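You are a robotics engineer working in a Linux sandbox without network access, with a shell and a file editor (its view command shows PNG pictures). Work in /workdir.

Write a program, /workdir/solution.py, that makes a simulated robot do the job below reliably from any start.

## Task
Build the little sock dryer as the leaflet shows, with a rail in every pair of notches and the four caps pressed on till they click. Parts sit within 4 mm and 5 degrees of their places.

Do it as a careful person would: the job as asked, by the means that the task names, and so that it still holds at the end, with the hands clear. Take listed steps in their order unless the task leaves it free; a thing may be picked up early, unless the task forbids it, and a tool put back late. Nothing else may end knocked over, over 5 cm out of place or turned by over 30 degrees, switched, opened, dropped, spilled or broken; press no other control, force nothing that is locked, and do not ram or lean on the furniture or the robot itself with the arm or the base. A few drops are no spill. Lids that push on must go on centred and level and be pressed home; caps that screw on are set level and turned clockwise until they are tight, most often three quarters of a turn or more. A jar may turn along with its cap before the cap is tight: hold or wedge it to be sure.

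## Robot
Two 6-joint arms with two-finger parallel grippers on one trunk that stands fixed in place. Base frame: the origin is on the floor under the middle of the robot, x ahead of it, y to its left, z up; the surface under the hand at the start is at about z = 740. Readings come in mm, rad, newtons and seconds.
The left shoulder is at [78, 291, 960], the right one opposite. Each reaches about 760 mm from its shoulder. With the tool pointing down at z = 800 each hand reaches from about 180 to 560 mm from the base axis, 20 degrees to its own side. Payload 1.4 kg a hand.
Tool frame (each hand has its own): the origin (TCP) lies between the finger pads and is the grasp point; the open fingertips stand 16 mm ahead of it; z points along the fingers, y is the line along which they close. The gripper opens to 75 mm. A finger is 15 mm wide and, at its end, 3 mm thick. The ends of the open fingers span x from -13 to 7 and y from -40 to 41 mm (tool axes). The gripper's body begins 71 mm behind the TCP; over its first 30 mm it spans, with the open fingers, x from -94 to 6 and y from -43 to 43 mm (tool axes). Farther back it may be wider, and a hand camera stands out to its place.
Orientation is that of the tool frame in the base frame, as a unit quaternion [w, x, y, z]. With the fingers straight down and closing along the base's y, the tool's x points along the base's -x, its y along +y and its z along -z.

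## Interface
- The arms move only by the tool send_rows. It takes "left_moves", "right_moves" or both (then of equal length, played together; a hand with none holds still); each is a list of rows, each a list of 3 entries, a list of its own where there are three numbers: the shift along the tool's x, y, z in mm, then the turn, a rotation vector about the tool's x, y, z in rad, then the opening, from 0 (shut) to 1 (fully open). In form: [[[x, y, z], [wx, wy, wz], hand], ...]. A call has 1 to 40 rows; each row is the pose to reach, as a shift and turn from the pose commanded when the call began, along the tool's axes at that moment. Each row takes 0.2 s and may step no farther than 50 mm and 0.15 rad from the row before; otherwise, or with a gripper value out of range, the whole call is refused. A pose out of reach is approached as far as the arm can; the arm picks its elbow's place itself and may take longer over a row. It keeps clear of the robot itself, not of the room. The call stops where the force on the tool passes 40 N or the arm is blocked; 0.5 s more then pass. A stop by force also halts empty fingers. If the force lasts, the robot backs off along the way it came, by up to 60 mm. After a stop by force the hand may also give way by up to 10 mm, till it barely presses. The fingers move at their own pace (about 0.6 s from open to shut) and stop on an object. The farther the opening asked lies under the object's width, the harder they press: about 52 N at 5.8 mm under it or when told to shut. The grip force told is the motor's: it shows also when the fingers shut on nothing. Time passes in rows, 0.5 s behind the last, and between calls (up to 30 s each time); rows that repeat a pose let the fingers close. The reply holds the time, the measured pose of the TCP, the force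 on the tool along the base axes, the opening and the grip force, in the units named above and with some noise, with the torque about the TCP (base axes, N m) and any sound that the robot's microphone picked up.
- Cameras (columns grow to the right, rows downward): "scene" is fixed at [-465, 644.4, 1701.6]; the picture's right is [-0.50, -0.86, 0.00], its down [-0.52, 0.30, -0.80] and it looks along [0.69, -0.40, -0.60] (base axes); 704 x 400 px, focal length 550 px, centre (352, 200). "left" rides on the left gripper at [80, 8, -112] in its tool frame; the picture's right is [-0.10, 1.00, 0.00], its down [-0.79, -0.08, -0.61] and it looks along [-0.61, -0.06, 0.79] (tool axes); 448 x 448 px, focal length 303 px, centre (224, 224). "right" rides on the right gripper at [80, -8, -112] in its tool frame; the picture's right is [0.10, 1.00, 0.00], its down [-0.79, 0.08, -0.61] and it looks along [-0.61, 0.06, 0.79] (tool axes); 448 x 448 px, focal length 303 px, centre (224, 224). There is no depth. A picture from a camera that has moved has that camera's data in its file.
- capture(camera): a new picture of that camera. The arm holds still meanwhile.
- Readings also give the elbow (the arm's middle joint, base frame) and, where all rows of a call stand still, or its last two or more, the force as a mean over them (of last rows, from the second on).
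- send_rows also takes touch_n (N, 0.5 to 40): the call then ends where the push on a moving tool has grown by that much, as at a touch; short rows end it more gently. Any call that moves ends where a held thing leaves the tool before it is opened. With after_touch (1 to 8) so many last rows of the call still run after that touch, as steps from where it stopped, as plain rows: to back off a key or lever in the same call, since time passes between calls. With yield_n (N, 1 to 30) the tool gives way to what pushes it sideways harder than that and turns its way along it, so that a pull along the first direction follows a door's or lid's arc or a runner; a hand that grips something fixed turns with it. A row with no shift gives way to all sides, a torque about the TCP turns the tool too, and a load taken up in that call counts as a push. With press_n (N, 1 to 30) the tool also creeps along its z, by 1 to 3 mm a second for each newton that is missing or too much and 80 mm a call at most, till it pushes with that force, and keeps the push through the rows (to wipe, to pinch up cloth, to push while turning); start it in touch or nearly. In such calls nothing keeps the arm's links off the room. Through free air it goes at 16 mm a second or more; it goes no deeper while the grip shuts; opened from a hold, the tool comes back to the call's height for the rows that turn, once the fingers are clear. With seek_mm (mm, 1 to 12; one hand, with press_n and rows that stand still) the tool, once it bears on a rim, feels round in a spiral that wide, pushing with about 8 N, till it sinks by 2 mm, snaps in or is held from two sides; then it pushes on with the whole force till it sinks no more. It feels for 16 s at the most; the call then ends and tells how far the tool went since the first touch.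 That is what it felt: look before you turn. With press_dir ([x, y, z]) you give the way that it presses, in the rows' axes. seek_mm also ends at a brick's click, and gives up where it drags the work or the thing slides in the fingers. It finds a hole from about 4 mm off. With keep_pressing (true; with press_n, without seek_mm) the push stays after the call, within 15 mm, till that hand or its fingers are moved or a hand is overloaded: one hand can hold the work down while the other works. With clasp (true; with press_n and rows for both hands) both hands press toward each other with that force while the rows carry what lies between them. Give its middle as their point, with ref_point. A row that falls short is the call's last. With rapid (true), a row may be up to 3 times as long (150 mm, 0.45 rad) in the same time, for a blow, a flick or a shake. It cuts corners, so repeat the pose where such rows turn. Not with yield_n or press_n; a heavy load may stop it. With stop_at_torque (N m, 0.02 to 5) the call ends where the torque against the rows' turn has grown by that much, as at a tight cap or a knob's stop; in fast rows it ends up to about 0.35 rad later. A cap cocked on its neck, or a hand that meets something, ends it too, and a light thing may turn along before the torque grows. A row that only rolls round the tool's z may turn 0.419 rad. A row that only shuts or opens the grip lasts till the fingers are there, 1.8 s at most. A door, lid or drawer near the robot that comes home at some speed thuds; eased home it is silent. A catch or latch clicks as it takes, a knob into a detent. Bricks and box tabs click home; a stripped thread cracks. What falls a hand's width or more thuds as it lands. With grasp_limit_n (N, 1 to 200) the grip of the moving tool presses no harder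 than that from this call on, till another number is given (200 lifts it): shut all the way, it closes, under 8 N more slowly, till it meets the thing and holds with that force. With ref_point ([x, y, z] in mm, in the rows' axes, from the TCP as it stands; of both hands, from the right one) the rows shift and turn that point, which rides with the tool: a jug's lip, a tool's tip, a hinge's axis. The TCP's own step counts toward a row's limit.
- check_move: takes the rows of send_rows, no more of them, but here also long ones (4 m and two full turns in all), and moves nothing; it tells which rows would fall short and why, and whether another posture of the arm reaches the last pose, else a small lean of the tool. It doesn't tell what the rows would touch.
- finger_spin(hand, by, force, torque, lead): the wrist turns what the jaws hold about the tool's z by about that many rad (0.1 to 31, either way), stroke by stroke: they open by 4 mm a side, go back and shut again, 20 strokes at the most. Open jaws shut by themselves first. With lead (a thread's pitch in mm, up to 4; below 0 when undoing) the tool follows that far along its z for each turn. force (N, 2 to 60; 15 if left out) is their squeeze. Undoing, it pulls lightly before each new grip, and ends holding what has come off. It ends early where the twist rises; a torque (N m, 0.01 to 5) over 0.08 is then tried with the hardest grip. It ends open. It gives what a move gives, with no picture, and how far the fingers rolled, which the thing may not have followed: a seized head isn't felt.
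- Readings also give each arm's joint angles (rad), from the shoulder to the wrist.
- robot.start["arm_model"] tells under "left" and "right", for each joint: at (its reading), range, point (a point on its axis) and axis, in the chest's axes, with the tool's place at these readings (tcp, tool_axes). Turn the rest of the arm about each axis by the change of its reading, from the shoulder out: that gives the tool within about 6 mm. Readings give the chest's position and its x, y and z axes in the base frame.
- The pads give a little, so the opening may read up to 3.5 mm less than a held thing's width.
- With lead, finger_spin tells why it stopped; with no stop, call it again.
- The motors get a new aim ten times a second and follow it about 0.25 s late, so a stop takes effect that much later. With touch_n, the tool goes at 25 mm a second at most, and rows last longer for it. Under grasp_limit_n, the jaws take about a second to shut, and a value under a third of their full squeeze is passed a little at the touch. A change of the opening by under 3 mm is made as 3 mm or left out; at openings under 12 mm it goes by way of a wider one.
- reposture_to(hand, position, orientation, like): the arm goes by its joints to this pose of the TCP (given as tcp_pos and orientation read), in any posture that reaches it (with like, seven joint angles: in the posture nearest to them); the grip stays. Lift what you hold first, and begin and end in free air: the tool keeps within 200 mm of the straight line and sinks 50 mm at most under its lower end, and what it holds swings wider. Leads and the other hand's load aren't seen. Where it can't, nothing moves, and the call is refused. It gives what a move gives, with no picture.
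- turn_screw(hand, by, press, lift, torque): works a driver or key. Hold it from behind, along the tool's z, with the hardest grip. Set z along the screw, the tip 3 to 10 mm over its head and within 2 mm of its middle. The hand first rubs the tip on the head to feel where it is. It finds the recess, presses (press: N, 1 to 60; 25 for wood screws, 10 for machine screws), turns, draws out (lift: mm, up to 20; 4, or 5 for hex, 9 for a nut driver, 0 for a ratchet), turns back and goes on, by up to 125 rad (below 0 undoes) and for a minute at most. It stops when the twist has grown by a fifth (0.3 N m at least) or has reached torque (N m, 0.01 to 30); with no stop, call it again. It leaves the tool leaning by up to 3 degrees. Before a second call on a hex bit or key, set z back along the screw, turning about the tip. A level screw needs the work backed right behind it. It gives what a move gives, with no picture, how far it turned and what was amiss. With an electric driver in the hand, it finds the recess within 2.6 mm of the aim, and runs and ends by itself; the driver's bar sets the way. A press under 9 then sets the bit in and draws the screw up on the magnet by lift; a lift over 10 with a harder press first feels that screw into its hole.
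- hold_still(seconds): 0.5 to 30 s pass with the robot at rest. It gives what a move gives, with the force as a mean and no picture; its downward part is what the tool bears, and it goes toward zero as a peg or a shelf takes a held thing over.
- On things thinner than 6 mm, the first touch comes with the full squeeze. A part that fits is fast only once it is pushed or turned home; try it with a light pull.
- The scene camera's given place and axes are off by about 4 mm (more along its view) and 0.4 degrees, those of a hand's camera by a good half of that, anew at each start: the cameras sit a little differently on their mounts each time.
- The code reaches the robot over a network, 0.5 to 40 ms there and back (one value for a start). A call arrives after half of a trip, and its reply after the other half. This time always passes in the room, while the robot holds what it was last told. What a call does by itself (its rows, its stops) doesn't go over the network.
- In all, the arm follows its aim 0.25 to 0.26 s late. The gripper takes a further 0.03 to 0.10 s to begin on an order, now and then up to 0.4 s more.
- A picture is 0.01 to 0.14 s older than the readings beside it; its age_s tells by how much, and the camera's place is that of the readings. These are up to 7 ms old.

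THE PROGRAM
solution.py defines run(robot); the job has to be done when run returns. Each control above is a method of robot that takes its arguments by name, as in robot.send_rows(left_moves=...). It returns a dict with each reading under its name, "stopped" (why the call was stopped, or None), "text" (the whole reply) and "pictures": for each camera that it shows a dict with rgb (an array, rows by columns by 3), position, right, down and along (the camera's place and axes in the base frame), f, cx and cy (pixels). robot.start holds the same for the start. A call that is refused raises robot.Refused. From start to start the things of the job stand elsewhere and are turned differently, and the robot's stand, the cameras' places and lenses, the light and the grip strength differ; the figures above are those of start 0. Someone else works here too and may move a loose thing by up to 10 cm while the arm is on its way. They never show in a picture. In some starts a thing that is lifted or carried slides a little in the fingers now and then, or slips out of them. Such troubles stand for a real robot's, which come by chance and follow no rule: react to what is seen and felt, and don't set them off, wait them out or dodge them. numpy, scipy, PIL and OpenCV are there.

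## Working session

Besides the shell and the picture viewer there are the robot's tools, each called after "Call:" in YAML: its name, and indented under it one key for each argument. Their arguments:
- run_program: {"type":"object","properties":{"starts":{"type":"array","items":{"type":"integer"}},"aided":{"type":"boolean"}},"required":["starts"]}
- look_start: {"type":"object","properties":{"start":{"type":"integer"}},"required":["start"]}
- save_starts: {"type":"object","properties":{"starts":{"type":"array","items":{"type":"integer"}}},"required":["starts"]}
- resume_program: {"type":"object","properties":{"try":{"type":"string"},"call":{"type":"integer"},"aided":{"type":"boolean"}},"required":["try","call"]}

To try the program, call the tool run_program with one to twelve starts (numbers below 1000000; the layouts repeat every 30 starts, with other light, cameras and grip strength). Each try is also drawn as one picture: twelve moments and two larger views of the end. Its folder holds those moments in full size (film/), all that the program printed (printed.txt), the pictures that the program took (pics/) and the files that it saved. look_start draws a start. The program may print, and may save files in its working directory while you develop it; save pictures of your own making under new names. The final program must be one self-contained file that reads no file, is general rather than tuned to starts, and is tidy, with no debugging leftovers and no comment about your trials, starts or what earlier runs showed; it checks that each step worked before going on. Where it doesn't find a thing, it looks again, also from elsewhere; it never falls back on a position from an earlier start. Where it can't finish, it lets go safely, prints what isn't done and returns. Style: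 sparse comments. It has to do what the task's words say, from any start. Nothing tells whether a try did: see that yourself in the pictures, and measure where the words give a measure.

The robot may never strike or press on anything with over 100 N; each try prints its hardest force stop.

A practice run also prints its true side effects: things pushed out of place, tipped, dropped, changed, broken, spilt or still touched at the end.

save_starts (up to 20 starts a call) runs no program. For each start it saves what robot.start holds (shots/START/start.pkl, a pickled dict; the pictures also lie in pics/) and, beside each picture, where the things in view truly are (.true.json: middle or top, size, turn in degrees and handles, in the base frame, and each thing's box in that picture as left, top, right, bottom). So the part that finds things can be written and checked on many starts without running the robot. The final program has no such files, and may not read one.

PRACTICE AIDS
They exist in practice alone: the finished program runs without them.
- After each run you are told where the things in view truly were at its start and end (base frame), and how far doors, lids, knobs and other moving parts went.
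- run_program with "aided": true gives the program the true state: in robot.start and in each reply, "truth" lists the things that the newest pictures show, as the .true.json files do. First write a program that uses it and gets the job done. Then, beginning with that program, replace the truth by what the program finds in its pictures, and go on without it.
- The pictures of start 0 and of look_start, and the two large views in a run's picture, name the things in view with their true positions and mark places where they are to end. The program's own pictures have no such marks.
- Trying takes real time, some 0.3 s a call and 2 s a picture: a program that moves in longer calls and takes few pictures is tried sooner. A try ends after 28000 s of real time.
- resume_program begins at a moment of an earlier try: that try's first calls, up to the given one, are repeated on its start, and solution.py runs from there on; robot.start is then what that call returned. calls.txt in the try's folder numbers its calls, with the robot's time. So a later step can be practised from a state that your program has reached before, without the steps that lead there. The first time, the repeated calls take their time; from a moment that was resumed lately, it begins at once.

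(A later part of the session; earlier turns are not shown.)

```bash
cd /workdir && cat src/i_work.py
```

```text
# ---------------------------------------------------------------- skills

def pad_spread(local, along, across, pitch, cant):
    """Doubt about a held part: it may slide and pitch between the pads, but hardly move across them."""
    about = adjoint(inv(local))
    return about @ spread_about((0, 0, 6), (along, across, along), (cant, pitch, cant)) @ about.T


def flat_spread(part, shifts, turn, rise=0.05, tilt=0.01):
    """Doubt about a part that may have slid on the table."""
    about = adjoint(inv(part.pose) @ shift_by(part.middle))
    return about @ spread_about((0, 0, 0), (shifts, shifts, rise), (tilt, tilt, turn)) @ about.T


def misfit_slopes(part, seat):
    """Slopes of how far a part's key points lie from its holders' axes."""
    def point_slopes(thing, point):
        pose, slopes = thing.locate()
        return np.diag([1, 1, 0.6]) @ pose[:3, :3] @ np.c_[np.eye(3), np.cross(point, np.eye(3))] @ slopes
    rise = (0, 0, seat.height(part))
    rows = [point_slopes(part, key) - point_slopes(holder, np.add(point, rise)) for key, (holder, point) in zip(seat.keys, seat.holders)]
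    return np.vstack(rows) / np.sqrt(len(rows))


def doubt(slopes, cov):
    return np.sqrt(np.trace(slopes @ cov @ slopes.T))


class Hands:
    """Moving about, looking, picking and placing."""

    def __init__(self, world):
        self.world, self.arms, self.estimate = world, world.arms, world.estimate

    def other(self, arm):
        return self.arms[OTHER[arm.hand]]

    def free_arms(self):
        return [arm for arm in self.arms.values() if arm.load is None]

    def space(self, arm, without=(), also=(), gap=None):
        other, load = self.other(arm), arm.load
        blocks = self.world.blocks([load, *without]) + arm_blocks(other.hand, other.posture, other.gap) + list(also)
        balls = load and Cluster(6, np.c_[apply(load.local, load.shape.balls[:, :3]), load.shape.balls[:, 3]])
        return Space(arm.hand, blocks, arm.gap if gap is None else gap, balls)

    def travel(self, arm, posture, make_way=True, opening=None):
        if not reachable(posture):
            raise Trouble(f"the {arm.hand} arm cannot reach its goal")
        if opening is not None and self.space(arm).clearances(arm.posture, opening)[0, 0] > 12:
            arm.set_opening(opening)
        space = self.space(arm)
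        if make_way and not self.parked(self.other(arm)):
            other = self.other(arm)
            line = np.linspace(arm.posture, posture, 12)
            if Space(arm.hand, arm_blocks(other.hand, other.posture, other.gap), 75.0, space.load, 80.0).clearance(line).min() < 60:
                try:
                    self.park(other)
                except Trouble:
                    self.park(arm)
                    self.park(other)
                space = self.space(arm)
        path = space.path(arm.posture, posture)
        if path is None:
            raise Trouble(f"no free way for the {arm.hand} arm")
        dbg("travel", arm.hand, len(path), "clear %.0f" % space.clearance(space.paced(path)).min())
        arm.follow(arm.motors([path[0], *space.paced(path)])[1:], hold=2)
        if opening is not None:
            arm.set_opening(opening)

    def parked(self, arm):
        return np.abs(arm.q - PARKED[arm.hand]).max() < 0.2

    def park(self, arm):
        if not self.parked(arm):
            self.travel(arm, PARKED[arm.hand], False)

    def viewpoints(self, arm, target, near, far, also=(), count=5000):
        """Free postures in which the camera has a point well in view."""
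        rise = np.arcsin(RNG.uniform(0.05, 1, count))
        aim = rot(2, RNG.uniform(-PI, PI, count)) @ rot(1, PI / 2 + rise) @ rot(2, RNG.uniform(-PI, PI, count))
        cameras = shift_by(target) @ aim @ shift(z=-RNG.uniform(near, far, count)) @ rot(0, -12 * DEG)
        q = ik(arm.hand, cameras @ inv(arm.mount), 0.12)
        q = q[reachable(q)]
        return q[self.space(arm, also=also, gap=75.0).clearance(q) > 28] if len(q) else q

    def worth(self, arm, posture, slopes, parts):
        """The doubt that would be left after a picture from a posture."""
        world, guess = self.world, copy.deepcopy(self.estimate)
        q = posture - arm.bias(arm.q)
        camera = arm.locate_camera(q)
        lens = Lens(camera[0], arm.f, arm.centre, world.screens(arm, q))
        guess.fade(arm.leftover, 0, 0.003 ** 2 * np.eye(6))
        evidence = []
        for part, outline in zip(parts, lens.outlines([(p.pose, p.shape) for p in parts], world.scene(), 70)):
            if outline.length > 30:
                pose, part_slopes = relative(camera, part.locate())
                evidence.append((part_slopes, *outline.information(pose, np.where(outline.silhouette, 0.5, 0.15))))
        if evidence:
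            guess.absorb(*stacked(evidence)[:2])
        return doubt(slopes, guess.cov)

    def look(self, arm, part, spread):
        """Takes a picture; if a part is not where it should be, seeks it there within a spread."""
        view = self.world.observe(arm)
        if part.missed:
            part.loosen(spread)
            self.world.observe(arm, view, [p for p in self.world.parts if p is not part])

    def watch(self, arm, part, seat, also=(), stay=True):
        """Brings an arm to where it sees best how a part lies to its seat."""
        slopes, parts = misfit_slopes(part, seat), [part] + [holder for holder, _ in seat.holders]
        target = seat.points(seat.height(part)).mean(0)
        size = 130 + 1.1 * np.ptp(seat.keys[:, 0])
        postures = list(self.viewpoints(arm, target, size, size + 170, also)[:16])
        if stay and self.space(arm, also=also).clearance(arm.posture)[0] > 20:
            postures.append(arm.posture)
        costs = [self.worth(arm, q, slopes, parts) + Space.stride(arm.posture, q) / 12000 for q in postures]
        for k in np.argsort(costs)[:3]:
            try:
                if np.abs(postures[k] - arm.posture).max() > 0.01:
                    self.travel(arm, postures[k], False, 75.0)
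                dbg("watch expects %.2f of" % costs[k], len(costs))
                return
            except Trouble:
                continue

    def doubt(self, part, seat):
        return doubt(misfit_slopes(part, seat), self.estimate.cov)

    def measure(self, arm, part, seat, also, wanted=0.5):
        """Looks until it is known well enough how a held part lies to its seat."""
        base, slid, confirmed = self.world.base, pad_spread(part.local, 5, 0.3, 6, 0.5), False
        for look in range(5):
            if look:
                self.watch(self.other(arm), part, seat, also, look == 1)
            self.look(self.other(arm) if look else arm, part, slid)
            confirmed |= any((p.match or 0) > self.world.GOOD_MATCH and p.seen > 100 for p, _ in seat.holders)
            dbg("doubt %.2f" % self.doubt(part, seat), "misfit", seat.misfit(part))
            if base.missed and base.seen > 300 and not confirmed:
                raise BaseMoved("the base was moved")
            if look and confirmed and self.doubt(part, seat) < wanted * (1 + 0.6 * look):
                return
        if self.doubt(part, seat) > 2.5:
            raise Trouble(f"the {part.kind} cannot be seen over its place")

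    def examine(self, part, seat, first):
        """Finds how a part that nobody holds lies in or near its seat; False if it is not seen there."""
        arms, base, misses = [first, self.other(first)], self.world.base, 0
        part.put(base, inv(base.pose) @ seat.pose(), spread_about((0, 0, 0), (2.5, 2.5, 4), (1.5, 1.8, 1)))
        for look in range(6):
            arm = arms[look % 2]
            if look > 1:
                self.watch(arm, part, seat, stay=False)
            self.world.observe(arm)
            misses += part.missed
            dbg("examine %.2f" % self.doubt(part, seat), seat.misfit(part), seat.offsets(part)[:, 2])
            if misses == 3:
                break
            if look and self.doubt(part, seat) < 0.8 + 0.15 * look:
                return True
        return False

    # -- taking

    def take(self, move):
        arm, part = self.arms[move.hand], move.part

        def tool(back=0.0):
            return part.pose @ move.from_twin @ move.grip @ shift(z=-back)

        self.travel(arm, ik(arm.hand, tool(move.standoff + 12)), opening=move.opening)
        self.world.observe(arm)
        if part.missed:
            part.sure = False
            raise (BaseMoved if part is self.world.base else Trouble)(f"the {part.kind} is not where it was")
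        within = np.clip((move.opening - move.width) / 4.5, 1.0, 2.3)
        weights = np.diag([1, 1, 0.7, 30, 30, 30])
        arm.glide(tool(move.standoff - 6))
        arm.settle(tool(move.standoff - 6), weights, within, 4)
        arm.glide(tool(), 5.0)
        arm.settle(tool(), weights, within, 3)
        dbg("take at", pose_error(arm.pose, tool()) * [1, 1, 1, 57, 57, 57])
        slip = untwist(inv(arm.pose) @ tool()) * (1, 0, 1, 0, 1, 0)
        arm.set_opening(0.0)
        dbg("gap", arm.gap, move.width)
        if not -4.5 < arm.gap - move.width < 2.5:
            part.sure = False
            arm.set_opening(move.opening)
            arm.glide(arm.pose @ shift(z=-move.standoff))
            raise Trouble(f"the {part.kind} was not gripped")
        local = twist(slip) @ inv(move.to_twin @ move.grip)
        part.put(arm, local, pad_spread(local, 1.3, 0.5, 1.3, 0.6))
        arm.load = part

    def lift(self, arm, height):
        arm.glide(shift(z=height) @ arm.pose, 6.0)

    # -- leaving

    def holding(self, move, height):
        """The tool pose that holds the part at a height over its seat."""
        return move.seat.pose(height) @ inv(move.part.local)

    def push(self, move, height, force, pace=4.0):
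        """Aims the part at a height over its seat and bears down on it; False if the arm gave up."""
        arm, seat = self.arms[move.hand], move.seat
        give = arm.give(seat.points(height).mean(0), -force * seat.pose()[:3, 2])
        try:
            arm.glide(self.holding(move, height), pace, give)
        except Stopped:
            if arm.gap < move.width - 5:
                raise
            return False
        dbg("push to %.1f F %.0f" % (height, force), seat.misfit(move.part), "f", arm.force)
        return True

    def lower(self, move, height, stride):
        """Guides the part down to a height over its seat, pushing a little where it sticks."""
        part, seat, force = move.part, move.seat, 0.0
        limit = min(seat.force, 8)
        for _ in range(30):
            now = seat.height(part)
            if seat.top(part) < height + 1.5:
                return True
            if not self.push(move, max(now - (stride if force == 0 else 5), height - 1), force):
                break
            if now - seat.height(part) > 1.5:
                force = max(force - 1, 0) * (now - seat.height(part) < 6)
            elif force >= limit:
                break
            else:
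                force = min(1.5 * force + 2, limit)
        return False

    def swept(self, move):
        """The room that the arm takes up while it seats a part and draws back."""
        heights = np.linspace(0, move.seat.gates[0] + 12, 3)
        tools = [self.holding(move, h) for h in heights] + [self.holding(move, 0) @ shift(z=-move.standoff - 20)]
        return [b for q in ik(move.hand, np.array(tools)) if reachable(q) for b in arm_blocks(move.hand, q, move.opening)]

    def bring(self, move):
        arm, part, seat = self.arms[move.hand], move.part, move.seat
        self.travel(arm, ik(arm.hand, self.holding(move, seat.above)))
        if seat.height(part) > seat.gates[0] + 22:
            arm.glide(self.holding(move, seat.gates[0] + 16))
        part.loosen(pad_spread(part.local, 0.7, 0.1, 0.7, 0.1))

    def pass_gate(self, move, gate):
        arm, part, seat = self.arms[move.hand], move.part, move.seat
        for attempt in range(8):
            if not gate + 3 < seat.height(part) < gate + 24:
                arm.glide(self.holding(move, gate + 9), 6.0)
            self.measure(arm, part, seat, self.swept(move))
            hover = shift(*RNG.normal(size=2) * 0.3 * max(attempt - 2, 0)) @ self.holding(move, gate + 5)
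            arm.glide(hover, 4.0)
            left = arm.settle(hover, lever_weights(hover, apply(part.pose, seat.keys), 0.3, 35), 0.8, 8)
            dbg("settle %.2f" % left, seat.misfit(part))
            if self.lower(move, gate - 7.5, 12):
                return
            dbg("STUCK", gate)
            arm.glide(self.holding(move, gate + 10))
            self.jostled(move)
        raise Trouble(f"the {part.kind} does not go in")

    def insert(self, move):
        part, seat = move.part, move.seat
        for gate in seat.gates:
            if seat.top(part) > gate - 3:
                self.pass_gate(move, gate)
        if part.kind == "cap":
            for force in (8, 11, 14, 17, 20, 24, 28):
                if part.clicked or not self.push(move, min(seat.height(part), 2) - 1, force):
                    break
        else:
            self.lower(move, -0.5, 16)
        self.jostled(move)
        self.release(move)

    def put_down(self, move):
        arm, part = self.arms[move.hand], move.part
        self.travel(arm, ik(arm.hand, self.holding(move, move.seat.above)))
        self.look(arm, part, pad_spread(part.local, 5, 0.3, 6, 0.5))
        arm.glide(self.holding(move, 9))
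        arm.settle(self.holding(move, 6), np.diag([0.4, 0.4, 1, 30, 30, 30]), 2.0, 3)
        for _ in range(3):
            if move.seat.height(part) > 0.5:
                arm.glide(self.holding(move, -2), 3.0)
        dbg("put down", move.seat.height(part))
        self.release(move)
        part.sure = False

    def jostled(self, move):
        base = self.world.base
        base.loosen(flat_spread(base, 1.0, 0.4))
        move.part.loosen(pad_spread(move.part.local, 1.0, 0.15, 1.0, 0.3))
        for holder, _ in move.seat.holders:
            if holder.kind == "upright":
                holder.loosen(spread_about((0, 0, 15), 0.1, 0.3))

    def release(self, move):
        arm, part = self.arms[move.hand], move.part
        arm.follow([arm.q], np.zeros(6))
        arm.set_opening(move.opening)
        arm.load = None
        part.attach(self.world.base if move.seat.holders else None)
        part.loosen(spread_about(part.shape.middle, 1.0, 0.8))
        arm.glide(arm.pose @ shift(z=-move.standoff - 8), 6.0)

    def slide(self, move):
        arm, base = self.arms[move.hand], move.part
        self.take(move)
        try:
            way = ik(arm.hand, shift(z=1) @ between(base.pose, move.seat.final, 40) @ inv(base.local))
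            if reachable(way).all():
                arm.follow(arm.motors(way)[1:])
        finally:
            dbg("slid", untwist(inv(move.seat.final) @ base.pose) * [1, 1, 1, 57, 57, 57])
            flat = shift(*base.pose[:2, 3], TABLE) @ rot(2, heading(base.pose))
            self.release(move)
            base.put(None, flat, 0)
            base.loosen(flat_spread(base, 5, 2.5))
```

```bash
cd /workdir && cat src/j_search.py src/k_build.py; cat dev/harness.py dev/lib.py solution.py dev/replay.py dev/lg dev/zm.py dev/ov.py dev/sub.py dev/fake.py
```

```text
# ---------------------------------------------------------------- looking for things

def overviews(hand):
    """High postures from which a hand's camera sees its side of the table."""
    far, near = (-0.22, -0.02, -0.08), (-0.3, 0.25, -0.08)
    return [np.array([yaw * SIDE[hand], *pitches, 0, 0]) for yaw, pitches in ((0.2, far), (0.1, near), (-0.55, near), (-0.5, far))]


class Finder:
    def __init__(self, hands):
        self.hands, self.world = hands, hands.world

    def clues(self, views):
        scene = self.world.scene(self.world.of_kind("board", "tray"))
        return [Clues(view, scene) for view in views]

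    def tour(self, stray):
        views = []
        for arm in self.hands.free_arms():
            for posture in overviews(arm.hand):
                posture = posture + stray * RNG.uniform(-1, 1, 6) * (0.3, 0, 0, 0, 0.1, 0.5)
                if self.hands.space(arm, gap=75.0).clearance(posture)[0] < 20:
                    continue
                self.hands.travel(arm, posture, opening=75.0)
                views.append(self.world.picture(arm))
            self.hands.park(arm)
        return views

    def survey(self):
        """Learns the arms' faults from the base, then finds the holders, their stock and what lies loose."""
        world = self.world
        for attempt in range(3):
            views = self.tour(attempt > 0)
            if (world.base.known or self.anchor(views)) and all(p.known or self.add_holder(p, views) for p in (world.tray, world.board)):
                break
        else:
            raise Trouble("the base, the board or the tray was not found")
        for view in views:
            world.review(view, [world.base])
        for part in [p for p in world.parts if p.known and p.parent is not None and p.kind != "upright"]:
            _, share, length = fit(part.shape, part.pose, spread_about(part.shape.middle, 1, 0.3), views, world.scene([part]), 100)
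            dbg("stock", part.kind, share, length)
            part.known = part.sure = share > 0.4
        around = apply(world.base.pose, np.c_[np.linspace(-80, 80, 20), np.resize([-45, 45], 20), np.zeros(20)])
        world.front_edge = table_edge([Clues(v, world.scene()) for v in views], around, (world.board.middle[1], world.tray.middle[1]))
        self.recognise(views, ["wide", "narrow", "upright", "rail"], self.allowed())
        self.recognise(views, ["cap"], self.allowed())

    def anchor(self, views):
        world, base = self.world, self.world.base
        found = [(*hunt(PROBES["base"][0], [clues], self.allowed(), 3000), clues.view) for clues in self.clues(views)]
        dbg("anchor", np.array([f[1] for f in found]) * 100)
        found = sorted([f for f in found if f[1] > 0.4], key=lambda f: -f[1])
        if not found:
            return False
        base.put(None, found[0][0], spread_about((0, 0, 0), (30, 30, 0.1), (0.02, 0.02, 5)))
        matches = [world.review(view) and (base.match or 0) for _, _, view in found]
        dbg("anchor matches", np.array(matches) * 100)
        base.known = max(matches) > world.GOOD_MATCH
        return base.known

    def add_holder(self, holder, views):
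        world = self.world
        for view in views:
            with view.arm.as_at(view):
                world.aim(view)
        pose, score = hunt(PROBES[holder.kind][0], self.clues(views), self.allowed(), 8000)
        flat = spread_about(holder.shape.middle, (4, 4, 0.1), (0.02, 0.02, 1))
        dbg("holder", holder.kind, score, pose[:3, 3], heading(pose) / DEG)
        if score < 0.7:
            return False
        holder.put(None, pose, flat)
        for kind, local in STOCK[holder.kind]:
            play = {"upright": (0.3, 0.4), "rail": ((2, 0.5, 0.5), 0.1)}.get(kind, ((1, 1, 0.3), (0.1, 0.1, 0.5)))
            part = next(p for p in world.of_kind(kind) if not p.known)
            part.put(holder, local, spread_about((0, 0, 15), *play))
            part.sure = True
        return True

    def allowed(self, centre=None, radius=None):
        def test(points):
            local = apply(inv(self.world.board.pose), points)
            inside = np.any([(np.abs(local - pose[:3, 3]) < half)[:, :2].all(1) for pose, half, _, _ in SURROUNDINGS], 0)
            return ~(inside & self.world.board.known) & (points[:, 0] > 165) & (centre is None or norm(points[:, :2] - centre[:2]) < radius)
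        return test

    def recognise(self, views, kinds, allowed, hints=(), least=0.3):
        """Explains what is unknown in the views by the parts that are missing; hints are (part, pose, how vague)."""
        world, clues = self.world, self.clues(views)
        while missing := {p.kind: p for p in world.of_kind(*kinds) + [hint[0] for hint in hints] if not p.known}:
            guesses = [hint for hint in hints if not hint[0].known]
            for kind, part in missing.items():
                hunts = [hunt(probes, clues, allowed) for probes in PROBES[kind]]
                guesses += [(part, pose, 0.4) for pose, score in hunts if score > max(0.3, 0.6 * max(s for _, s in hunts))]
            fits = [(*fit(p.shape, pose, loose_spread(p.shape, scale), views, world.scene()), p) for p, pose, scale in guesses]
            dbg_fits(fits)
            fits = [(pose, share - 0.03 * max(TABLE - 2 - apply(pose, p.shape.corners)[:, 2].min(), 0), length, p)
                    for pose, share, length, p in fits]
            fits = [f for f in fits if f[1] > least and f[2] > 50]
            if not fits:
                break
            pose, _, _, part = max(fits, key=lambda f: f[1] ** 2 * f[2])
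            part.put(None, pose, loose_spread(part.shape))
            part.sure = False
            for clue in clues:
                clue.cover([(pose, part.shape)])

    def close_views(self, target, size, count):
        """Pictures of a place from near by and from different sides."""
        hands, views, taken = self.hands, [], [np.array([0, 0, -1.0])]
        scene = self.world.scene(self.world.of_kind("board", "tray"))
        for arm in sorted(hands.free_arms(), key=lambda arm: norm(ROOT[arm.hand] - target)):
            postures = hands.viewpoints(arm, target, 130 + size, 220 + 1.3 * size, count=12000)[:40]
            cameras = fk(arm.hand, postures) @ arm.mount
            rays = unit(cameras[:, :3, 3] - target)
            merit = -np.abs(rays[:, 2] - 0.75) - [Lens(c, arm.f, arm.centre).hidden(apply(inv(c), target[None]), scene)[0] for c in cameras]
            for _ in range(min(4, len(postures))):
                if len(views) == count:
                    return views
                apart = np.minimum(np.arccos(np.clip(rays @ np.transpose(taken), -1, 1)).min(1), 0.9)
                k = np.argmax(merit + apart - Space.stride(arm.posture, postures) / 5000)
                taken.append(rays[k])
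                try:
                    hands.travel(arm, postures[k], opening=75.0)
                    views.append(self.world.observe(arm))
                except Trouble:
                    continue
        return views

    def inspect(self, part, poses=()):
        """Looks closely at how a loose part lies, which may be at other poses too; it is unknown afterwards if it is not there."""
        world, middle = self.world, part.middle
        hints = [(part, part.pose, 0.5), (part, part.pose, 2)] + [(part, pose, 1.2) for pose in poses]
        part.known, part.blocking = False, True
        views = self.close_views(middle, part.shape.size, 3)
        part.blocking = False
        for radius in (25 + 0.3 * part.shape.size, 150):
            if views and not part.known:
                self.recognise(views, [], self.allowed(middle, radius), hints, 0.5)
        if part.known:
            for view in views:
                world.review(view)
            part.sure = True

    def search(self, kind):
        """Looks over the whole table for the missing parts of a kind."""
        views = [self.world.review(view) for view in self.tour(True)]
        self.recognise(views, [kind], self.allowed())

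    def find_base(self):
        """Finds the base again, with what stands on it, after it has been moved."""
        world, base = self.world, self.world.base
        former = base.pose
        for attempt in range(3):
            views = self.tour(True) if attempt else self.close_views(base.middle, 250, 2)
            clues = [Clues(view, world.scene([p for p in world.parts if base in (p, p.parent)] + [world.board, world.tray])) for view in views]
            pose, score = hunt(PROBES["base"][0], clues, self.allowed(base.middle, 200))
            if score > 0.5:
                base.put(None, pose @ rot(2, PI * (pose[:3, 0] @ former[:3, 0] < 0)), spread_about((0, 0, 0), (4, 4, 0.1), (0.02, 0.02, 1.5)))
                if max(world.review(view) and (base.match or 0) for view in views) > world.GOOD_MATCH:
                    return
        raise Trouble("the base is not to be found")
# ---------------------------------------------------------------- the job

# how far a seated part may lie off its seat: about a point, shifts and turns (degrees)
PLAY = {"upright": ((0, 0, 15), 0.25, (0.35, 0.35, 0.1)), "wide": ((0, 0, 0), (0.8, 0.8, 0.2), (0.6, 0.15, 0.5)),
        "narrow": ((0, 0, 0), (1.3, 1.3, 0.2), (0.6, 0.15, 0.8)), "rail": ((0, 0, 0), (1.8, 0.7, 0.4), (0.1, 0.1, 0.3)),
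        "cap": ((0, 0, 0), 1.2, (1, 1, 0.1))}


class Builder:
    def __init__(self, robot):
        self.world = World(robot)
        self.hands, self.planner = Hands(self.world), Planner(self.world)
        self.finder, self.steps = Finder(self.hands), leaflet(self.world.base)
        self.move = None

    def build(self):
        self.wake()
        self.finder.survey()
        self.set_up_base()
        self.assemble()

    def assemble(self):
        while seat := self.next_seat():
            dbg_check(self, seat.kind)
            self.fill(seat)

    def wake(self):
        for arm in self.world.arms.values():
            self.world.calibrate_mount(arm, View(self.world.robot.start["pictures"][arm.hand]))
            arm.follow(np.linspace(arm.q, arm.q - (0, 0.25, 0, 0, 0, 0), 5)[1:])
            self.hands.park(arm)

    def set_up_base(self):
        for attempt in range(3):
            try:
                move = self.planner.building_site()
                if move is None:
                    return
                self.hands.slide(move)
            except Trouble as trouble:
                dbg("TROUBLE", trouble)
            self.finder.find_base()

    def next_seat(self):
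        """The empty seat of the earliest step that lies farthest from the hand that will likely fill it."""
        for step in self.steps:
            if empty := [seat for seat in step if seat.part is None]:
                source = self.world.tray if step[0].kind == "rail" else self.world.board
                root = min(ROOT.values(), key=lambda r: norm(r - source.middle))
                return max(empty, key=lambda seat: norm(seat.pose()[:3, 3] - root))
        return None

    def supply(self, kind):
        """The parts of a kind that are free and have been seen well."""
        free = [p for p in self.world.of_kind(kind) if p.seat is None]
        for attempt in range(4):
            for part in free:
                if part.known and not part.sure:
                    self.finder.inspect(part)
            known = [p for p in free if p.known]
            if len(known) == len(free) or (known and attempt):
                return known
            self.finder.search(kind)
        raise Trouble(f"no {kind} is to be found")

    def fill(self, seat):
        for attempt in range(12):
            try:
                self.tidy_up()
                parts = self.supply(seat.kind)
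                astray = [p for p in parts if norm(p.middle - apply(seat.pose(), p.shape.middle)) < seat.gates[0] + 15]
                self.move = self.planner.plan(astray or parts, seat)
                if self.move is None:
                    raise Trouble(f"no way was found to bring a {seat.kind} to its place")
                dbg_move(self.world, self.move)
                self.carry_out(self.move)
                if seat.part:
                    return
            except BaseMoved:
                dbg("TROUBLE base moved")
                self.finder.find_base()
            except Trouble as trouble:
                dbg("TROUBLE", trouble)
                if self.move:
                    self.move.shun()
        raise Trouble(f"a {seat.kind} could not be put in its place")

    def carry_out(self, move):
        hands, arm, part, seat = self.hands, self.world.arms[move.hand], move.part, move.seat
        height, entered = lift_of(part), seat.holders and seat.entered(part)
        hands.take(move)
        if not entered:
            hands.lift(arm, height)
            if not seat.holders:
                return hands.put_down(move)
            hands.bring(move)
        try:
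            hands.insert(move)
        except BaseMoved:
            self.finder.find_base()
            hands.bring(move)
            hands.insert(move)
        self.check(part, seat, arm)

    def check(self, part, seat, arm):
        """Books a part as seated if it is seen to be; else finds out how it lies."""
        base, left_at = self.world.base, part.pose
        if not self.hands.examine(part, seat, arm):
            part.put(None, left_at, loose_spread(part.shape))
            self.finder.inspect(part, [seat.pose(height) for height in np.arange(0, seat.gates[0] + 12, 12)])
        if not (part.known and seat.holds(part)):
            raise Trouble(f"the {part.kind} is not home")
        seat.part, part.seat = part, seat
        part.put(base, inv(base.pose) @ seat.pose(), spread_about(*PLAY[part.kind]))

    def tidy_up(self):
        """Frees the hands after a move that failed."""
        for arm in self.world.arms.values():
            part = arm.load
            if part is not None and arm.gap < self.move.width - 5:
                dbg("DROPPED")
                arm.load, part.known = None, False
                part.attach(None)
            elif part is not None:
                move = self.planner.way_out(self.move)
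                if move is None:
                    raise Trouble(f"there is no room to put the {part.kind} down")
                self.hands.put_down(move)
"""dev harness: loads src/*.py as module 'core', logs, records replies, checkpoints"""
import os,sys,glob,pickle,time,types,re,traceback
os.environ.setdefault('OMP_NUM_THREADS','1');os.environ.setdefault('OPENBLAS_NUM_THREADS','1')
core=types.ModuleType('core');sys.modules['core']=core
for _f in sorted(glob.glob('/workdir/src/[a-y]_*.py')): exec(compile(open(_f).read(),_f,'exec'),core.__dict__)
from core import *
cv2.setNumThreads(1)
np.set_printoptions(precision=1,suppress=True,linewidth=190)
class Abort(BaseException): pass
class G: limit=1000;troubles=8;n=0;pic=0;out=sys.stdout;t0=time.time();clock=0;save=False
def dbg(*a):
    G.troubles-=a[0]=='TROUBLE'
    print('[%d]'%G.n,*[np.round(x,2) if isinstance(x,float) else x for x in a],file=G.out,flush=True)
def overlay(view,world,sc=2,things=None):
    im=cv2.resize(view.rgb,None,fx=sc,fy=sc,interpolation=cv2.INTER_CUBIC);things=things or world.scene()
    if things:
      for (m,sh),o in zip(things,view.outlines(things,things,500)):
        for p,s in zip((view.pixels(apply(inv(view.pose)@m,o.points))+.5)*sc-.5,o.silhouette): cv2.circle(im,(int(p[0]*4),int(p[1]*4)),3,(255,0,0) if s else (255,255,0),-1,cv2.LINE_AA,2)
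    return im
def show(ims,cols=2,f='/workdir/v/m.png'):
    ims=list(ims);ims+=[ims[0]*0]*(-len(ims)%cols);cv2.imwrite(f,np.vstack([np.hstack(ims[i:i+cols]) for i in range(0,len(ims),cols)])[...,::-1])
def name(w,p): return p.kind[:2]+str(w.of_kind(p.kind).index(p))
def dbg_view(w,arm,view):
    dbg('see',arm.hand[0],' '.join('%s:%.2f/%d'%(name(w,p),p.match,p.seen) for p in w.parts if p.match is not None))
    if G.save: cv2.imwrite('o%04d.jpg'%G.n,overlay(view,w)[...,::-1],[1,88])
def dbg_reply(r):
    if r.get('stopped'): dbg('STOPPED',r['stopped'])
    for k in r:
        if k not in('clock','stopped','text','pictures','stops so far') and not re.match('(left|right)(_| joints allow)|chest',k): dbg('REPLY',k,r[k])
def dbg_fits(fits):
    for pose,share,length,p in fits: core.dbg('guess',p.kind,'%.2f/%d'%(share,length),apply(pose,p.shape.middle),pose[2,:3],'yaw %.0f'%(heading(pose)/DEG))
core.dbg_fits=dbg_fits
def dbg_move(W,m):
    a=m.part.pose@m.from_twin@m.grip;b=m.seat.pose()@m.to_twin@m.grip;ti=lambda x:np.degrees(np.arccos(-x[2,2]))
    dbg('MOVE',m.hand,name(W,m.part),'RELAY' if isinstance(m.seat,Spot) else '','cost %.1f w %.0f tilt %.0f>%.0f'%(m.cost,m.width,ti(a),ti(b)),'at',(m.to_twin@m.grip)[:3,3],'to',m.seat.pose()[:3,3])
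core.dbg_move=dbg_move;core.dbg_check=lambda *a:checkpoint(*a)
core.dbg,core.dbg_view,core.dbg_reply=dbg,dbg_view,dbg_reply
class Proxy:
    real=None;rec=None
    def __getstate__(s): return {'x':1}
    def __getattr__(s,k):
        if k.startswith('__'): raise AttributeError(k)
        if k in('start','Refused'): return getattr(Proxy.real,k)
        def f(**a):
            if G.n>G.limit or G.troubles<0: raise Abort
            r=getattr(Proxy.real,k)(**a);G.n+=1;G.clock=r.get('clock',G.clock)
            if Proxy.rec: pickle.dump((G.n,k,a,r),Proxy.rec);Proxy.rec.flush()
            return r
        return f
class Pk(pickle.Pickler):
    def persistent_id(s,o):
        if isinstance(o,Shape):
            for k,v in SHAPES.items():
                if v is o: return k
class Up(pickle.Unpickler):
    def persistent_load(s,k): return SHAPES[k]
def checkpoint(state,tag=''):
    dbg('CHECKPOINT',tag,'clock %.0f real %.0f cpu %.0f'%(G.clock,time.time()-G.t0,time.process_time()))
    if G.save: Pk(open('ck%04d.pkl'%G.n,'wb')).dump((state,G.n,core.RNG.bit_generator.state))
def restore(f):
    state,G.n,core.RNG.bit_generator.state=Up(open(f,'rb')).load();return state
def begin(robot):
    Proxy.real=robot;Proxy.rec=open('rec.pkl','wb');pickle.dump((0,'start',{},robot.start),Proxy.rec);G.out=open('log.txt','w');G.save=True
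    return Proxy(),int(re.search(r'start(\d+)',os.getcwd()).group(1))
def records(d):
    out=[];f=open(d+'/rec.pkl','rb')
    try:
        while 1: out.append(pickle.load(f))
    except EOFError: return out
exec(open('/workdir/dev/seed.py').read())

def _misfit(self,part):
    h=self.height(part);pose=inv(self.pose(h))@part.pose;o=apply(pose,self.keys.mean(0))-self.keys.mean(0)
    return np.array([o[0],o[1],h,wrap(heading(pose),PI)*(len(self.keys)==2)/DEG,-np.arcsin(pose[2,0])/DEG,np.arcsin(pose[2,1])/DEG*(self.kind!='rail')])
Seat.misfit=_misfit
import sys;sys.path.insert(0,'/workdir/dev')
from harness import *
exec(open('/workdir/dev/lib.py').read())
def run(robot):
    robot,n=begin(robot)
    try:
        B=Builder(robot);B.build();checkpoint(B,'END')
    except Exception: traceback.print_exc(file=G.out);traceback.print_exc()
# replays a recorded run's replies (same calls assumed)
exec(open('/workdir/dev/lib.py').read())
class Replay:
    class Refused(Exception): pass
    def __init__(s,d): s.r=records(d);s.start=s.r[0][3];s.k=0
    def __getattr__(s,k):
        if k.startswith('__'): raise AttributeError(k)
        def f(**a):
            s.k+=1;G.n=s.k;assert s.r[s.k][1]==k,(s.k,k,s.r[s.k][1]);return s.r[s.k][3]
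        return f
#!/bin/sh
# lg RUN START [from to] : overview or detail of a log
f=$(ls -d /workdir/runs/$1_start$2*/ | head -1)log.txt
if [ -z "$3" ]; then grep -E "MOVE|TROUBLE|FORCED|STOPPED|REPLY|STUCK|DROPPED|END|BAD|Error|NOTE" $f | cut -c1-${W:-130}
else awk -v a=$3 -v b=$4 '{n=substr($1,2)+0} n>=a&&n<=b' $f | grep -v -E "${X:-^$}" | sed 's/  */ /g' | cut -c1-${W:-130}; fi
# zm.py RUN START part-index-name scale half n n n : crops of raw pictures around a part (needs o-overlay no), uses checkpoints? simple: pixel coords
import sys,glob,pickle,os,cv2,numpy as np
exec(open('/workdir/dev/lib.py').read())
d='/workdir/runs/%03d_start%s'%(int(sys.argv[1]),sys.argv[2]);R={r[0]:r for r in records(d) if r[1]=='capture'}
sc=float(sys.argv[3]);half=int(sys.argv[4]);ims=[]
for a in sys.argv[5:]:
    n,*xy=map(int,a.split(','));x,y=xy or (224,224)
    im=np.asarray(list(R[n][3]['pictures'].values())[0]['rgb']);im=np.pad(im,((half,half),(half,half),(0,0)))[y:y+2*half,x:x+2*half]
    im=cv2.resize(im,None,fx=sc,fy=sc,interpolation=cv2.INTER_CUBIC);cv2.putText(im,str(n),(3,14),0,.5,(255,0,0));ims.append(im)
show(ims,int(os.environ.get('C',3)))
# ov.py RUN START cols scale n n n  [CROP env]
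import sys,glob,os;sys.path.insert(0,'/workdir/dev')
from mont import mont
d='/workdir/runs/%03d_start%s'%(int(sys.argv[1]),sys.argv[2]);fs=[]
for n in sys.argv[5:]:
    a,b=(map(int,n.split('-')) if '-' in n else (int(n),int(n)));fs+=[f for f in sorted(glob.glob(d+'/o*.jpg')) if a<=int(os.path.basename(f)[1:5])<=b]
mont(fs,'/workdir/v/m.png',int(sys.argv[3]),float(sys.argv[4]),tuple(map(int,os.environ['CROP'].split(','))) if 'CROP' in os.environ else None)
def sub(f,a,b,n=1):
    f='/workdir/src/'+f if '/' not in f else f
    s=open(f).read();assert a in s,(f,a);open(f,'w').write(s.replace(a,b) if n==0 else s.replace(a,b,n))
def cut(f,a,b,new):
    """replace from a up to (not including) b"""
    f='/workdir/src/'+f if '/' not in f else f
    s=open(f).read();i=s.index(a);j=len(s) if b is None else s.index(b,i+1);open(f,'w').write(s[:i]+new+s[j:])
# ideal stand-in robot with blank pictures, to catch plain errors before a real run
exec(open('/workdir/dev/lib.py').read())
class Fake:
    class Refused(Exception): pass
    def __init__(s,n):
        s.start=pickle.load(open(f'/workdir/shots/{n}/start.pkl','rb'));W=World(s);s.q={h:a.q for h,a in W.arms.items()};s.c=dict(s.q);s.m={h:a.mount for h,a in W.arms.items()};s.g={h:75 for h in HANDS}
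    def reply(s):
        r={'stopped':None,'text':''}
        for h,q in s.q.items():
            T=fk(h,q);k=SIDE[h];r[h+'_tcp_pos']=T[:3,3];r[h+'_orientation']=np.roll(Rotation.from_matrix(T[:3,:3]).as_quat(),1);r[h+'_finger_gap']=s.g[h];r[h+'_contact_force']=[0,0,0]
            r[h+'_joint angles']=[-k*q[0],q[1],0,q[2]+PI/2,q[3]+PI/2,k*q[4]+PI/2,k*q[5]]
        return r
    def reposture_to(s,hand,like=0,**k): s.c[hand]=s.q[hand];return s.reply()
    def send_rows(s,**k):
        for h in HANDS:
            T=fk(h,s.c[h])
            for r in k.get(h+'_moves',[]):
                s.c[h]=ik(h,T@twist(np.r_[r[0],r[1]]));s.q[h]=np.clip(s.q[h],s.c[h]-FRICTION_LAG,s.c[h]+FRICTION_LAG);s.g[h]=max(r[2]*75,11)
        return s.reply()
    def capture(s,camera):
        T=fk(camera,s.q[camera])@s.m[camera];p=dict(s.start['pictures'][camera]);p.update(rgb=p['rgb']*0+100,position=T[:3,3],right=T[:3,0],down=T[:3,1],along=T[:3,2]);return {'pictures':{camera:p}}
n=int(sys.argv[1]);os.makedirs(f'/tmp/start{n}',exist_ok=True);os.chdir(f'/tmp/start{n}');exec(open('/workdir/solution.py').read());run(Fake(n))
```

```bash
cd /workdir && ls runs | tail -12 && W=150 dev/lg 015 4 | awk '{k=$2" "$3" "$4" "$5" "$6; if(k!=p){print; c=0}else c++; p=k}' | head -90
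```

```text
013_start8
014_start0
014_start12
014_start15
015_start10
015_start12
015_start2
015_start3
015_start4
015_start6
015_start7
015_start9
[56] MOVE left up0  cost 2.9 w 13 tilt 60>60 at [  3.    0.  163.8] to [498.3  86.6 748. ]
[86] TROUBLE the upright is not home
[86] MOVE left up0  cost 2.9 w 13 tilt 30>30 at [  3.2   0.  198.5] to [498.5  86.5 748. ]
[110] TROUBLE the upright is not home
[110] MOVE left up0  cost 4.6 w 13 tilt 30>30 at [ -0.3   1.1 138. ] to [498.1  86.7 748. ]
[139] MOVE right up1  cost 2.4 w 13 tilt 40>40 at [  1.6   2.8 197.9] to [480.1  31.6 748. ]
[169] TROUBLE the upright is not home
[169] MOVE left up1  cost 4.1 w 13 tilt 60>60 at [  2.9  -0.8 163.8] to [479.4  31.4 748. ]
[174] TROUBLE the upright is not where it was
[181] MOVE left up1  cost 9.6 w 10 tilt 30>30 at [  3.1   0.8 232.5] to [479.8  31.5 748. ]
[199] TROUBLE the upright is not home
[199] MOVE left up1  cost 6.5 w 13 tilt 70>70 at [  2.6  -0.7 133.3] to [479.8  31.5 748. ]
[228] MOVE right up2  cost 1.9 w 13 tilt 30>30 at [ -0.    3.2 198.5] to [252.2 169.6 747.9]
[253] MOVE right up3  cost 1.5 w 13 tilt 20>20 at [ -0.   3. 199.] to [233.8 115.  748.1]
[279] MOVE left wi0  cost 12.3 w 10 tilt 39>39 at [104.2  -9.5  29.8] to [489.6  58.9 863. ]
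[318] MOVE left wi1  cost 11.7 w 10 tilt 26>26 at [104.2  -7.5  31.7] to [242.7 141.8 863. ]
[353] MOVE left ra0  cost 1.3 w 8 tilt 12>12 at [ 3.7 -0.   5.3] to [335.2  10.3 880.3]
[377] MOVE left ra4  cost 1.3 w 8 tilt 0>0 at [ 2.5 -0.   6. ] to [346.4  43.1 880.2]
[399] MOVE left ra1  cost 2.2 w 8 tilt 12>46 at [ 3.7 -3.8  3.8] to [365.6 100.1 880.2]
[418] MOVE left ra2  cost 1.2 w 8 tilt 0>0 at [ 2.5 -0.   6. ] to [385.1 156.8 880.1]
[437] MOVE left ra3  cost 1.2 w 8 tilt 0>0 at [ 2.5 -0.   6. ] to [396.3 189.5 880. ]
[463] MOVE left na1  cost 12.3 w 10 tilt 45>45 at [ 69.2 -10.3  28.6] to [489.6  58.1 963. ]
[488] MOVE right na0  cost 4.7 w 12 tilt 36>36 at [-47.3   0.   22. ] to [243.1 141.6 962.9]
[499] TROUBLE the narrow was not gripped
[506] MOVE right na0  cost 9.5 w 12 tilt 36>36 at [-57.3   0.   22. ] to [243.  141.5 962.9]
[558] MOVE left ca3  cost 8.9 w 17 tilt 30>30 at [ 7.2  0.  20.4] to [497.8  85.3 989.5]
[565] REPLY left hand out of reach, approached as far as the arm can row 3 (row 3: the arm would meet the robot's body; short by 6.0 mm and 0.017 rad)
[565] TROUBLE the left arm was stopped (out of reach)
[565] MOVE right ca1  cost 11.6 w 17 tilt 9>80 at [10.3  0.  10.3] to [497.8  85.3 989.5]
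[589] REPLY right hand out of reach, approached as far as the arm can row 4 (row 4: the arm would meet the other arm; short by 19.0 mm and 0.07 rad)
[598] TROUBLE the cap is not home
[598] MOVE left ca1  cost 22.5 w 17 tilt 31>30 at [ 6.2  3.6 18.4] to [497.6  85.8 989.6]
[611] REPLY heard snap
[619] MOVE left ca3  cost 13.7 w 17 tilt 40>40 at [ 4.2 -7.2 17.1] to [480.   30.7 989.7]
[631] TROUBLE the cap was not gripped
[638] MOVE left ca3  cost 19.4 w 17 tilt 40>40 at [ 4.2 -7.2 17.1] to [480.   30.8 989.7]
[643] REPLY left hand out of reach, approached as far as the arm can row 2 (row 2: the arm would meet the robot's body; short by 5.0 mm and 0.017 rad)
[643] TROUBLE the left arm was stopped (out of reach)
[643] MOVE right ca2 RELAY cost 24.3 w 17 tilt 6>10 at [-10.3   0.   11.7] to [ 348.4 -142.   765.5]
[670] MOVE left ca2  cost 12.5 w 17 tilt 23>70 at [ 7.2  7.2 12.1] to [479.8  31.  989.6]
[692] STUCK 9.5
[795] TROUBLE the cap does not go in
[815] MOVE left ca2  cost 12.6 w 17 tilt 31>60 at [ 2.6 -9.6 13.8] to [480.6  29.4 989.8]
[840] STUCK 9.5
[934] TROUBLE the cap does not go in
[951] MOVE left ca2  cost 10.4 w 17 tilt 30>29 at [ 6.9 -1.9 18.4] to [483.   28.9 989.2]
[974] STUCK 9.5
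[1057] TROUBLE the cap does not go in
[1072] MOVE left ca2  cost 13.2 w 17 tilt 41>39 at [ 3.2  3.2 20.3] to [483.5  28.5 989.7]
[1099] STUCK 9.5
[1140] REPLY left hand out of reach, approached as far as the arm can row 4 (row 4: the arm would meet the other arm; short by 18.0 mm and 0.052 rad)
[1140] STUCK 9.5
[1204] TROUBLE the cap does not go in
[1222] MOVE left ca2  cost 16.7 w 17 tilt 40>39 at [ 5.9 -5.9 17.1] to [483.6  28.6 989.9]
[1244] STUCK 9.5
[1316] TROUBLE the cap does not go in
[1331] MOVE left ca2  cost 20.9 w 17 tilt 30>29 at [ 6.9 -1.9 18.4] to [484.7  27.1 989.7]
[1352] STUCK 9.5
[1429] TROUBLE the cap does not go in
[1444] MOVE left ca2  cost 20.8 w 17 tilt 39>39 at [ 1.8  1.8 18. ] to [481.3  28.9 989.9]
[1472] STUCK 9.5
[1487] REPLY left hand out of reach, approached as far as the arm can row 4 (row 4: the arm would meet the other arm; short by 21.0 mm and 0.07 rad)
[1487] STUCK 9.5
[1573] TROUBLE the cap does not go in
[1592] MOVE left ca3 RELAY cost 24.4 w 17 tilt 30>16 at [-2.7  0.7 20.9] to [449.5 303.2 742.1]
[1614] MOVE left ca3  cost 21.3 w 17 tilt 30>29 at [ 6.9 -1.9 20.4] to [481.8  30.6 989.5]
[1635] REPLY heard snap
[1640] MOVE left ca2  cost 14.6 w 17 tilt 10>10 at [ 2.6 -2.6 17.5] to [249.8 163.4 990.8]
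[1660] STUCK 9.5
[1730] TROUBLE the cap does not go in
[1747] MOVE left ca2  cost 16.8 w 17 tilt 21>20 at [ 0.  -0.  18.4] to [249.3 167.  989.9]
[1770] STUCK 9.5
[1858] TROUBLE the cap does not go in
[1878] MOVE left ca2  cost 20.8 w 17 tilt 9>9 at [ 4.1 -1.1 20.4] to [253.  167.2 989.6]
[1902] STUCK 9.5
[1971] TROUBLE the cap does not go in
[1989] MOVE left ca0 RELAY cost 23.0 w 17 tilt 41>30 at [-8.3  0.   1.9] to [450.5 358.2 754.5]
[1997] REPLY left hand out of reach, approached as far as the arm can row 4 (row 4: the arm would meet the robot's body; short by 7.0 mm and 0.0 rad)
[1997] TROUBLE the left arm was stopped (out of reach)
[1997] MOVE left ca2  cost 23.6 w 17 tilt 20>19 at [ 0.9  0.5 21.3] to [253.8 166.3 989.5]
[2020] STUCK 9.5
[2109] TROUBLE the cap does not go in
[2128] MOVE left ca2  cost 27.1 w 17 tilt 10>8 at [ 3.2 -1.8 17.5] to [256.3 164.4 989.8]
[2149] STUCK 9.5
[2223] TROUBLE the cap does not go in
[2241] MOVE left ca2  cost 29.6 w 17 tilt 21>19 at [ 0.   0.  18.4] to [255.2 165.8 989.6]
[2265] STUCK 9.5
[2354] TROUBLE the cap does not go in
[2373] MOVE right ca0 RELAY cost 31.4 w 17 tilt 31>41 at [-3.9 -1.1 -2.1] to [ 399.2 -120.5  765.5]
[2399] MOVE right ca0  cost 11.2 w 17 tilt 12>81 at [-7.3  7.3 10.3] to [256.8 165.9 989.2]
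```

```bash
cd /workdir && W=150 X="travel|watch" dev/lg 015 4 643 700; python3 dev/ov.py 15 4 4 0.45 644-695
```

```text
[643] REPLY left hand out of reach, approached as far as the arm can row 2 (row 2: the arm would meet the robot's body; short by 5.0 mm and 0.017 rad)
[643] TROUBLE the left arm was stopped (out of reach)
[643] MOVE right ca2 RELAY cost 24.3 w 17 tilt 6>10 at [-10.3 0. 11.7] to [ 348.4 -142. 765.5]
[646] see r bo0:0.92/457 ca2:0.85/115
[650] take at [ 0.3 0.5 -0.3 1.2 -0.2 -0.5]
[651] gap 16.0 16.8
[657] see r ba0:0.96/418 bo0:0.95/590 ca2:0.56/68
[660] put down -1.88
[666] see r ba0:0.93/359 bo0:0.93/455 tr0:0.48/43
[668] see r ba0:1.00/59 bo0:0.90/887
[670] see r bo0:0.92/733 ca3:1.00/85
[670] guess cap 0.82/263 [ 339.1 -142.9 758.9] [-1. 0. -0.1] yaw -0
[670] guess cap 0.82/263 [ 339.2 -142.8 758.9] [-1. -0. -0.1] yaw 4
[670] guess cap 0.71/132 [ 344.2 -142.6 756.2] [-0.3 0. 1. ] yaw -169
[670] guess cap 0.78/253 [ 339.4 -143. 758.5] [-1. 0.1 -0.2] yaw -11
[670] guess cap 0.52/123 [ 339.5 -144.4 755.7] [-0.5 -0.1 -0.9] yaw 147
[670] see r ba0:0.93/359 bo0:0.95/455 tr0:0.48/43 ca2:0.91/115
[670] see r ba0:1.00/59 bo0:0.90/887 ca2:0.86/114
[670] see r bo0:0.90/729 ca2:0.86/90 ca3:0.99/85
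[670] MOVE left ca2 cost 12.5 w 17 tilt 23>70 at [ 7.2 7.2 12.1] to [479.8 31. 989.6]
[674] see l bo0:0.93/321 ca2:0.77/119
[676] take at [ 1.6 0.1 0.9 -0.1 -0.2 0. ]
[677] gap 15.8 16.8
[682] see l up0:0.80/60 up1:0.82/80 na1:0.94/692 ca1:0.91/125 ca2:0.63/92
[682] doubt 1.08 misfit [-0.4 0.4 26. 0. 1.8 -1.5]
[684] see r ba0:0.93/69 tr0:0.33/74 up0:0.90/161 up1:0.95/229 wi0:0.93/365 na1:0.87/265 ra0:0.99/207 ra1:0.80/214 ra2:0.87/189 ra3:0.73/163 ra4:0.86/2
[684] doubt 0.77 misfit [-1. -0. 26.1 0. 1.8 -1.5]
[687] settle 0.70 [-0.3 0.5 14. 0. 0.5 -0.2]
[688] push to 2.0 F 0 [-4.3 2.6 9.3 0. 1.8 0.5] f [ 0.4 -1.4 4.5]
[689] push to 1.0 F 0 [-4.2 -0.8 9.6 0. 2.4 -0.4] f [ 1.1 -2.4 5.6]
[690] push to 4.6 F 2 [-2.2 -0.7 9. 0. 1.4 -0.5] f [-2. 3.4 2. ]
[691] push to 4.0 F 5 [-1.3 -0.6 8. 0. 1. -0.4] f [-0.8 -1.2 6.7]
[692] push to 3.0 F 8 [-1.3 -0.4 6.9 0. 0.9 -0.5] f [ 0.9 -1.3 12.5]
[692] STUCK 9.5
[694] see l up0:0.81/100 up1:1.00/115 na1:0.97/718 ca1:0.93/120 ca2:0.63/92
[694] doubt 1.51 misfit [ 1.7 -0. 15. -0. 1.6 -2. ]
[696] see r ba0:0.78/152 tr0:0.47/168 up0:0.90/111 up1:0.94/212 wi0:0.93/350 na1:0.92/238 ra0:0.99/217 ra1:0.72/285 ra2:0.76/255 ra3:0.84/246 ra4:0.99
[696] doubt 1.10 misfit [ 1.7 -0.1 15. -0. 1.6 -2. ]
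[698] see r ba0:1.00/90 tr0:0.60/91 up1:0.85/78 wi0:0.52/79 na1:0.93/175 ra0:1.00/152 ra1:0.67/241 ra2:0.68/270 ra3:0.69/251 ra4:1.00/208 ra5:1.00/60 
[698] doubt 1.08 misfit [ 1.5 -0.3 15. -0. 1.5 -1.9]
```

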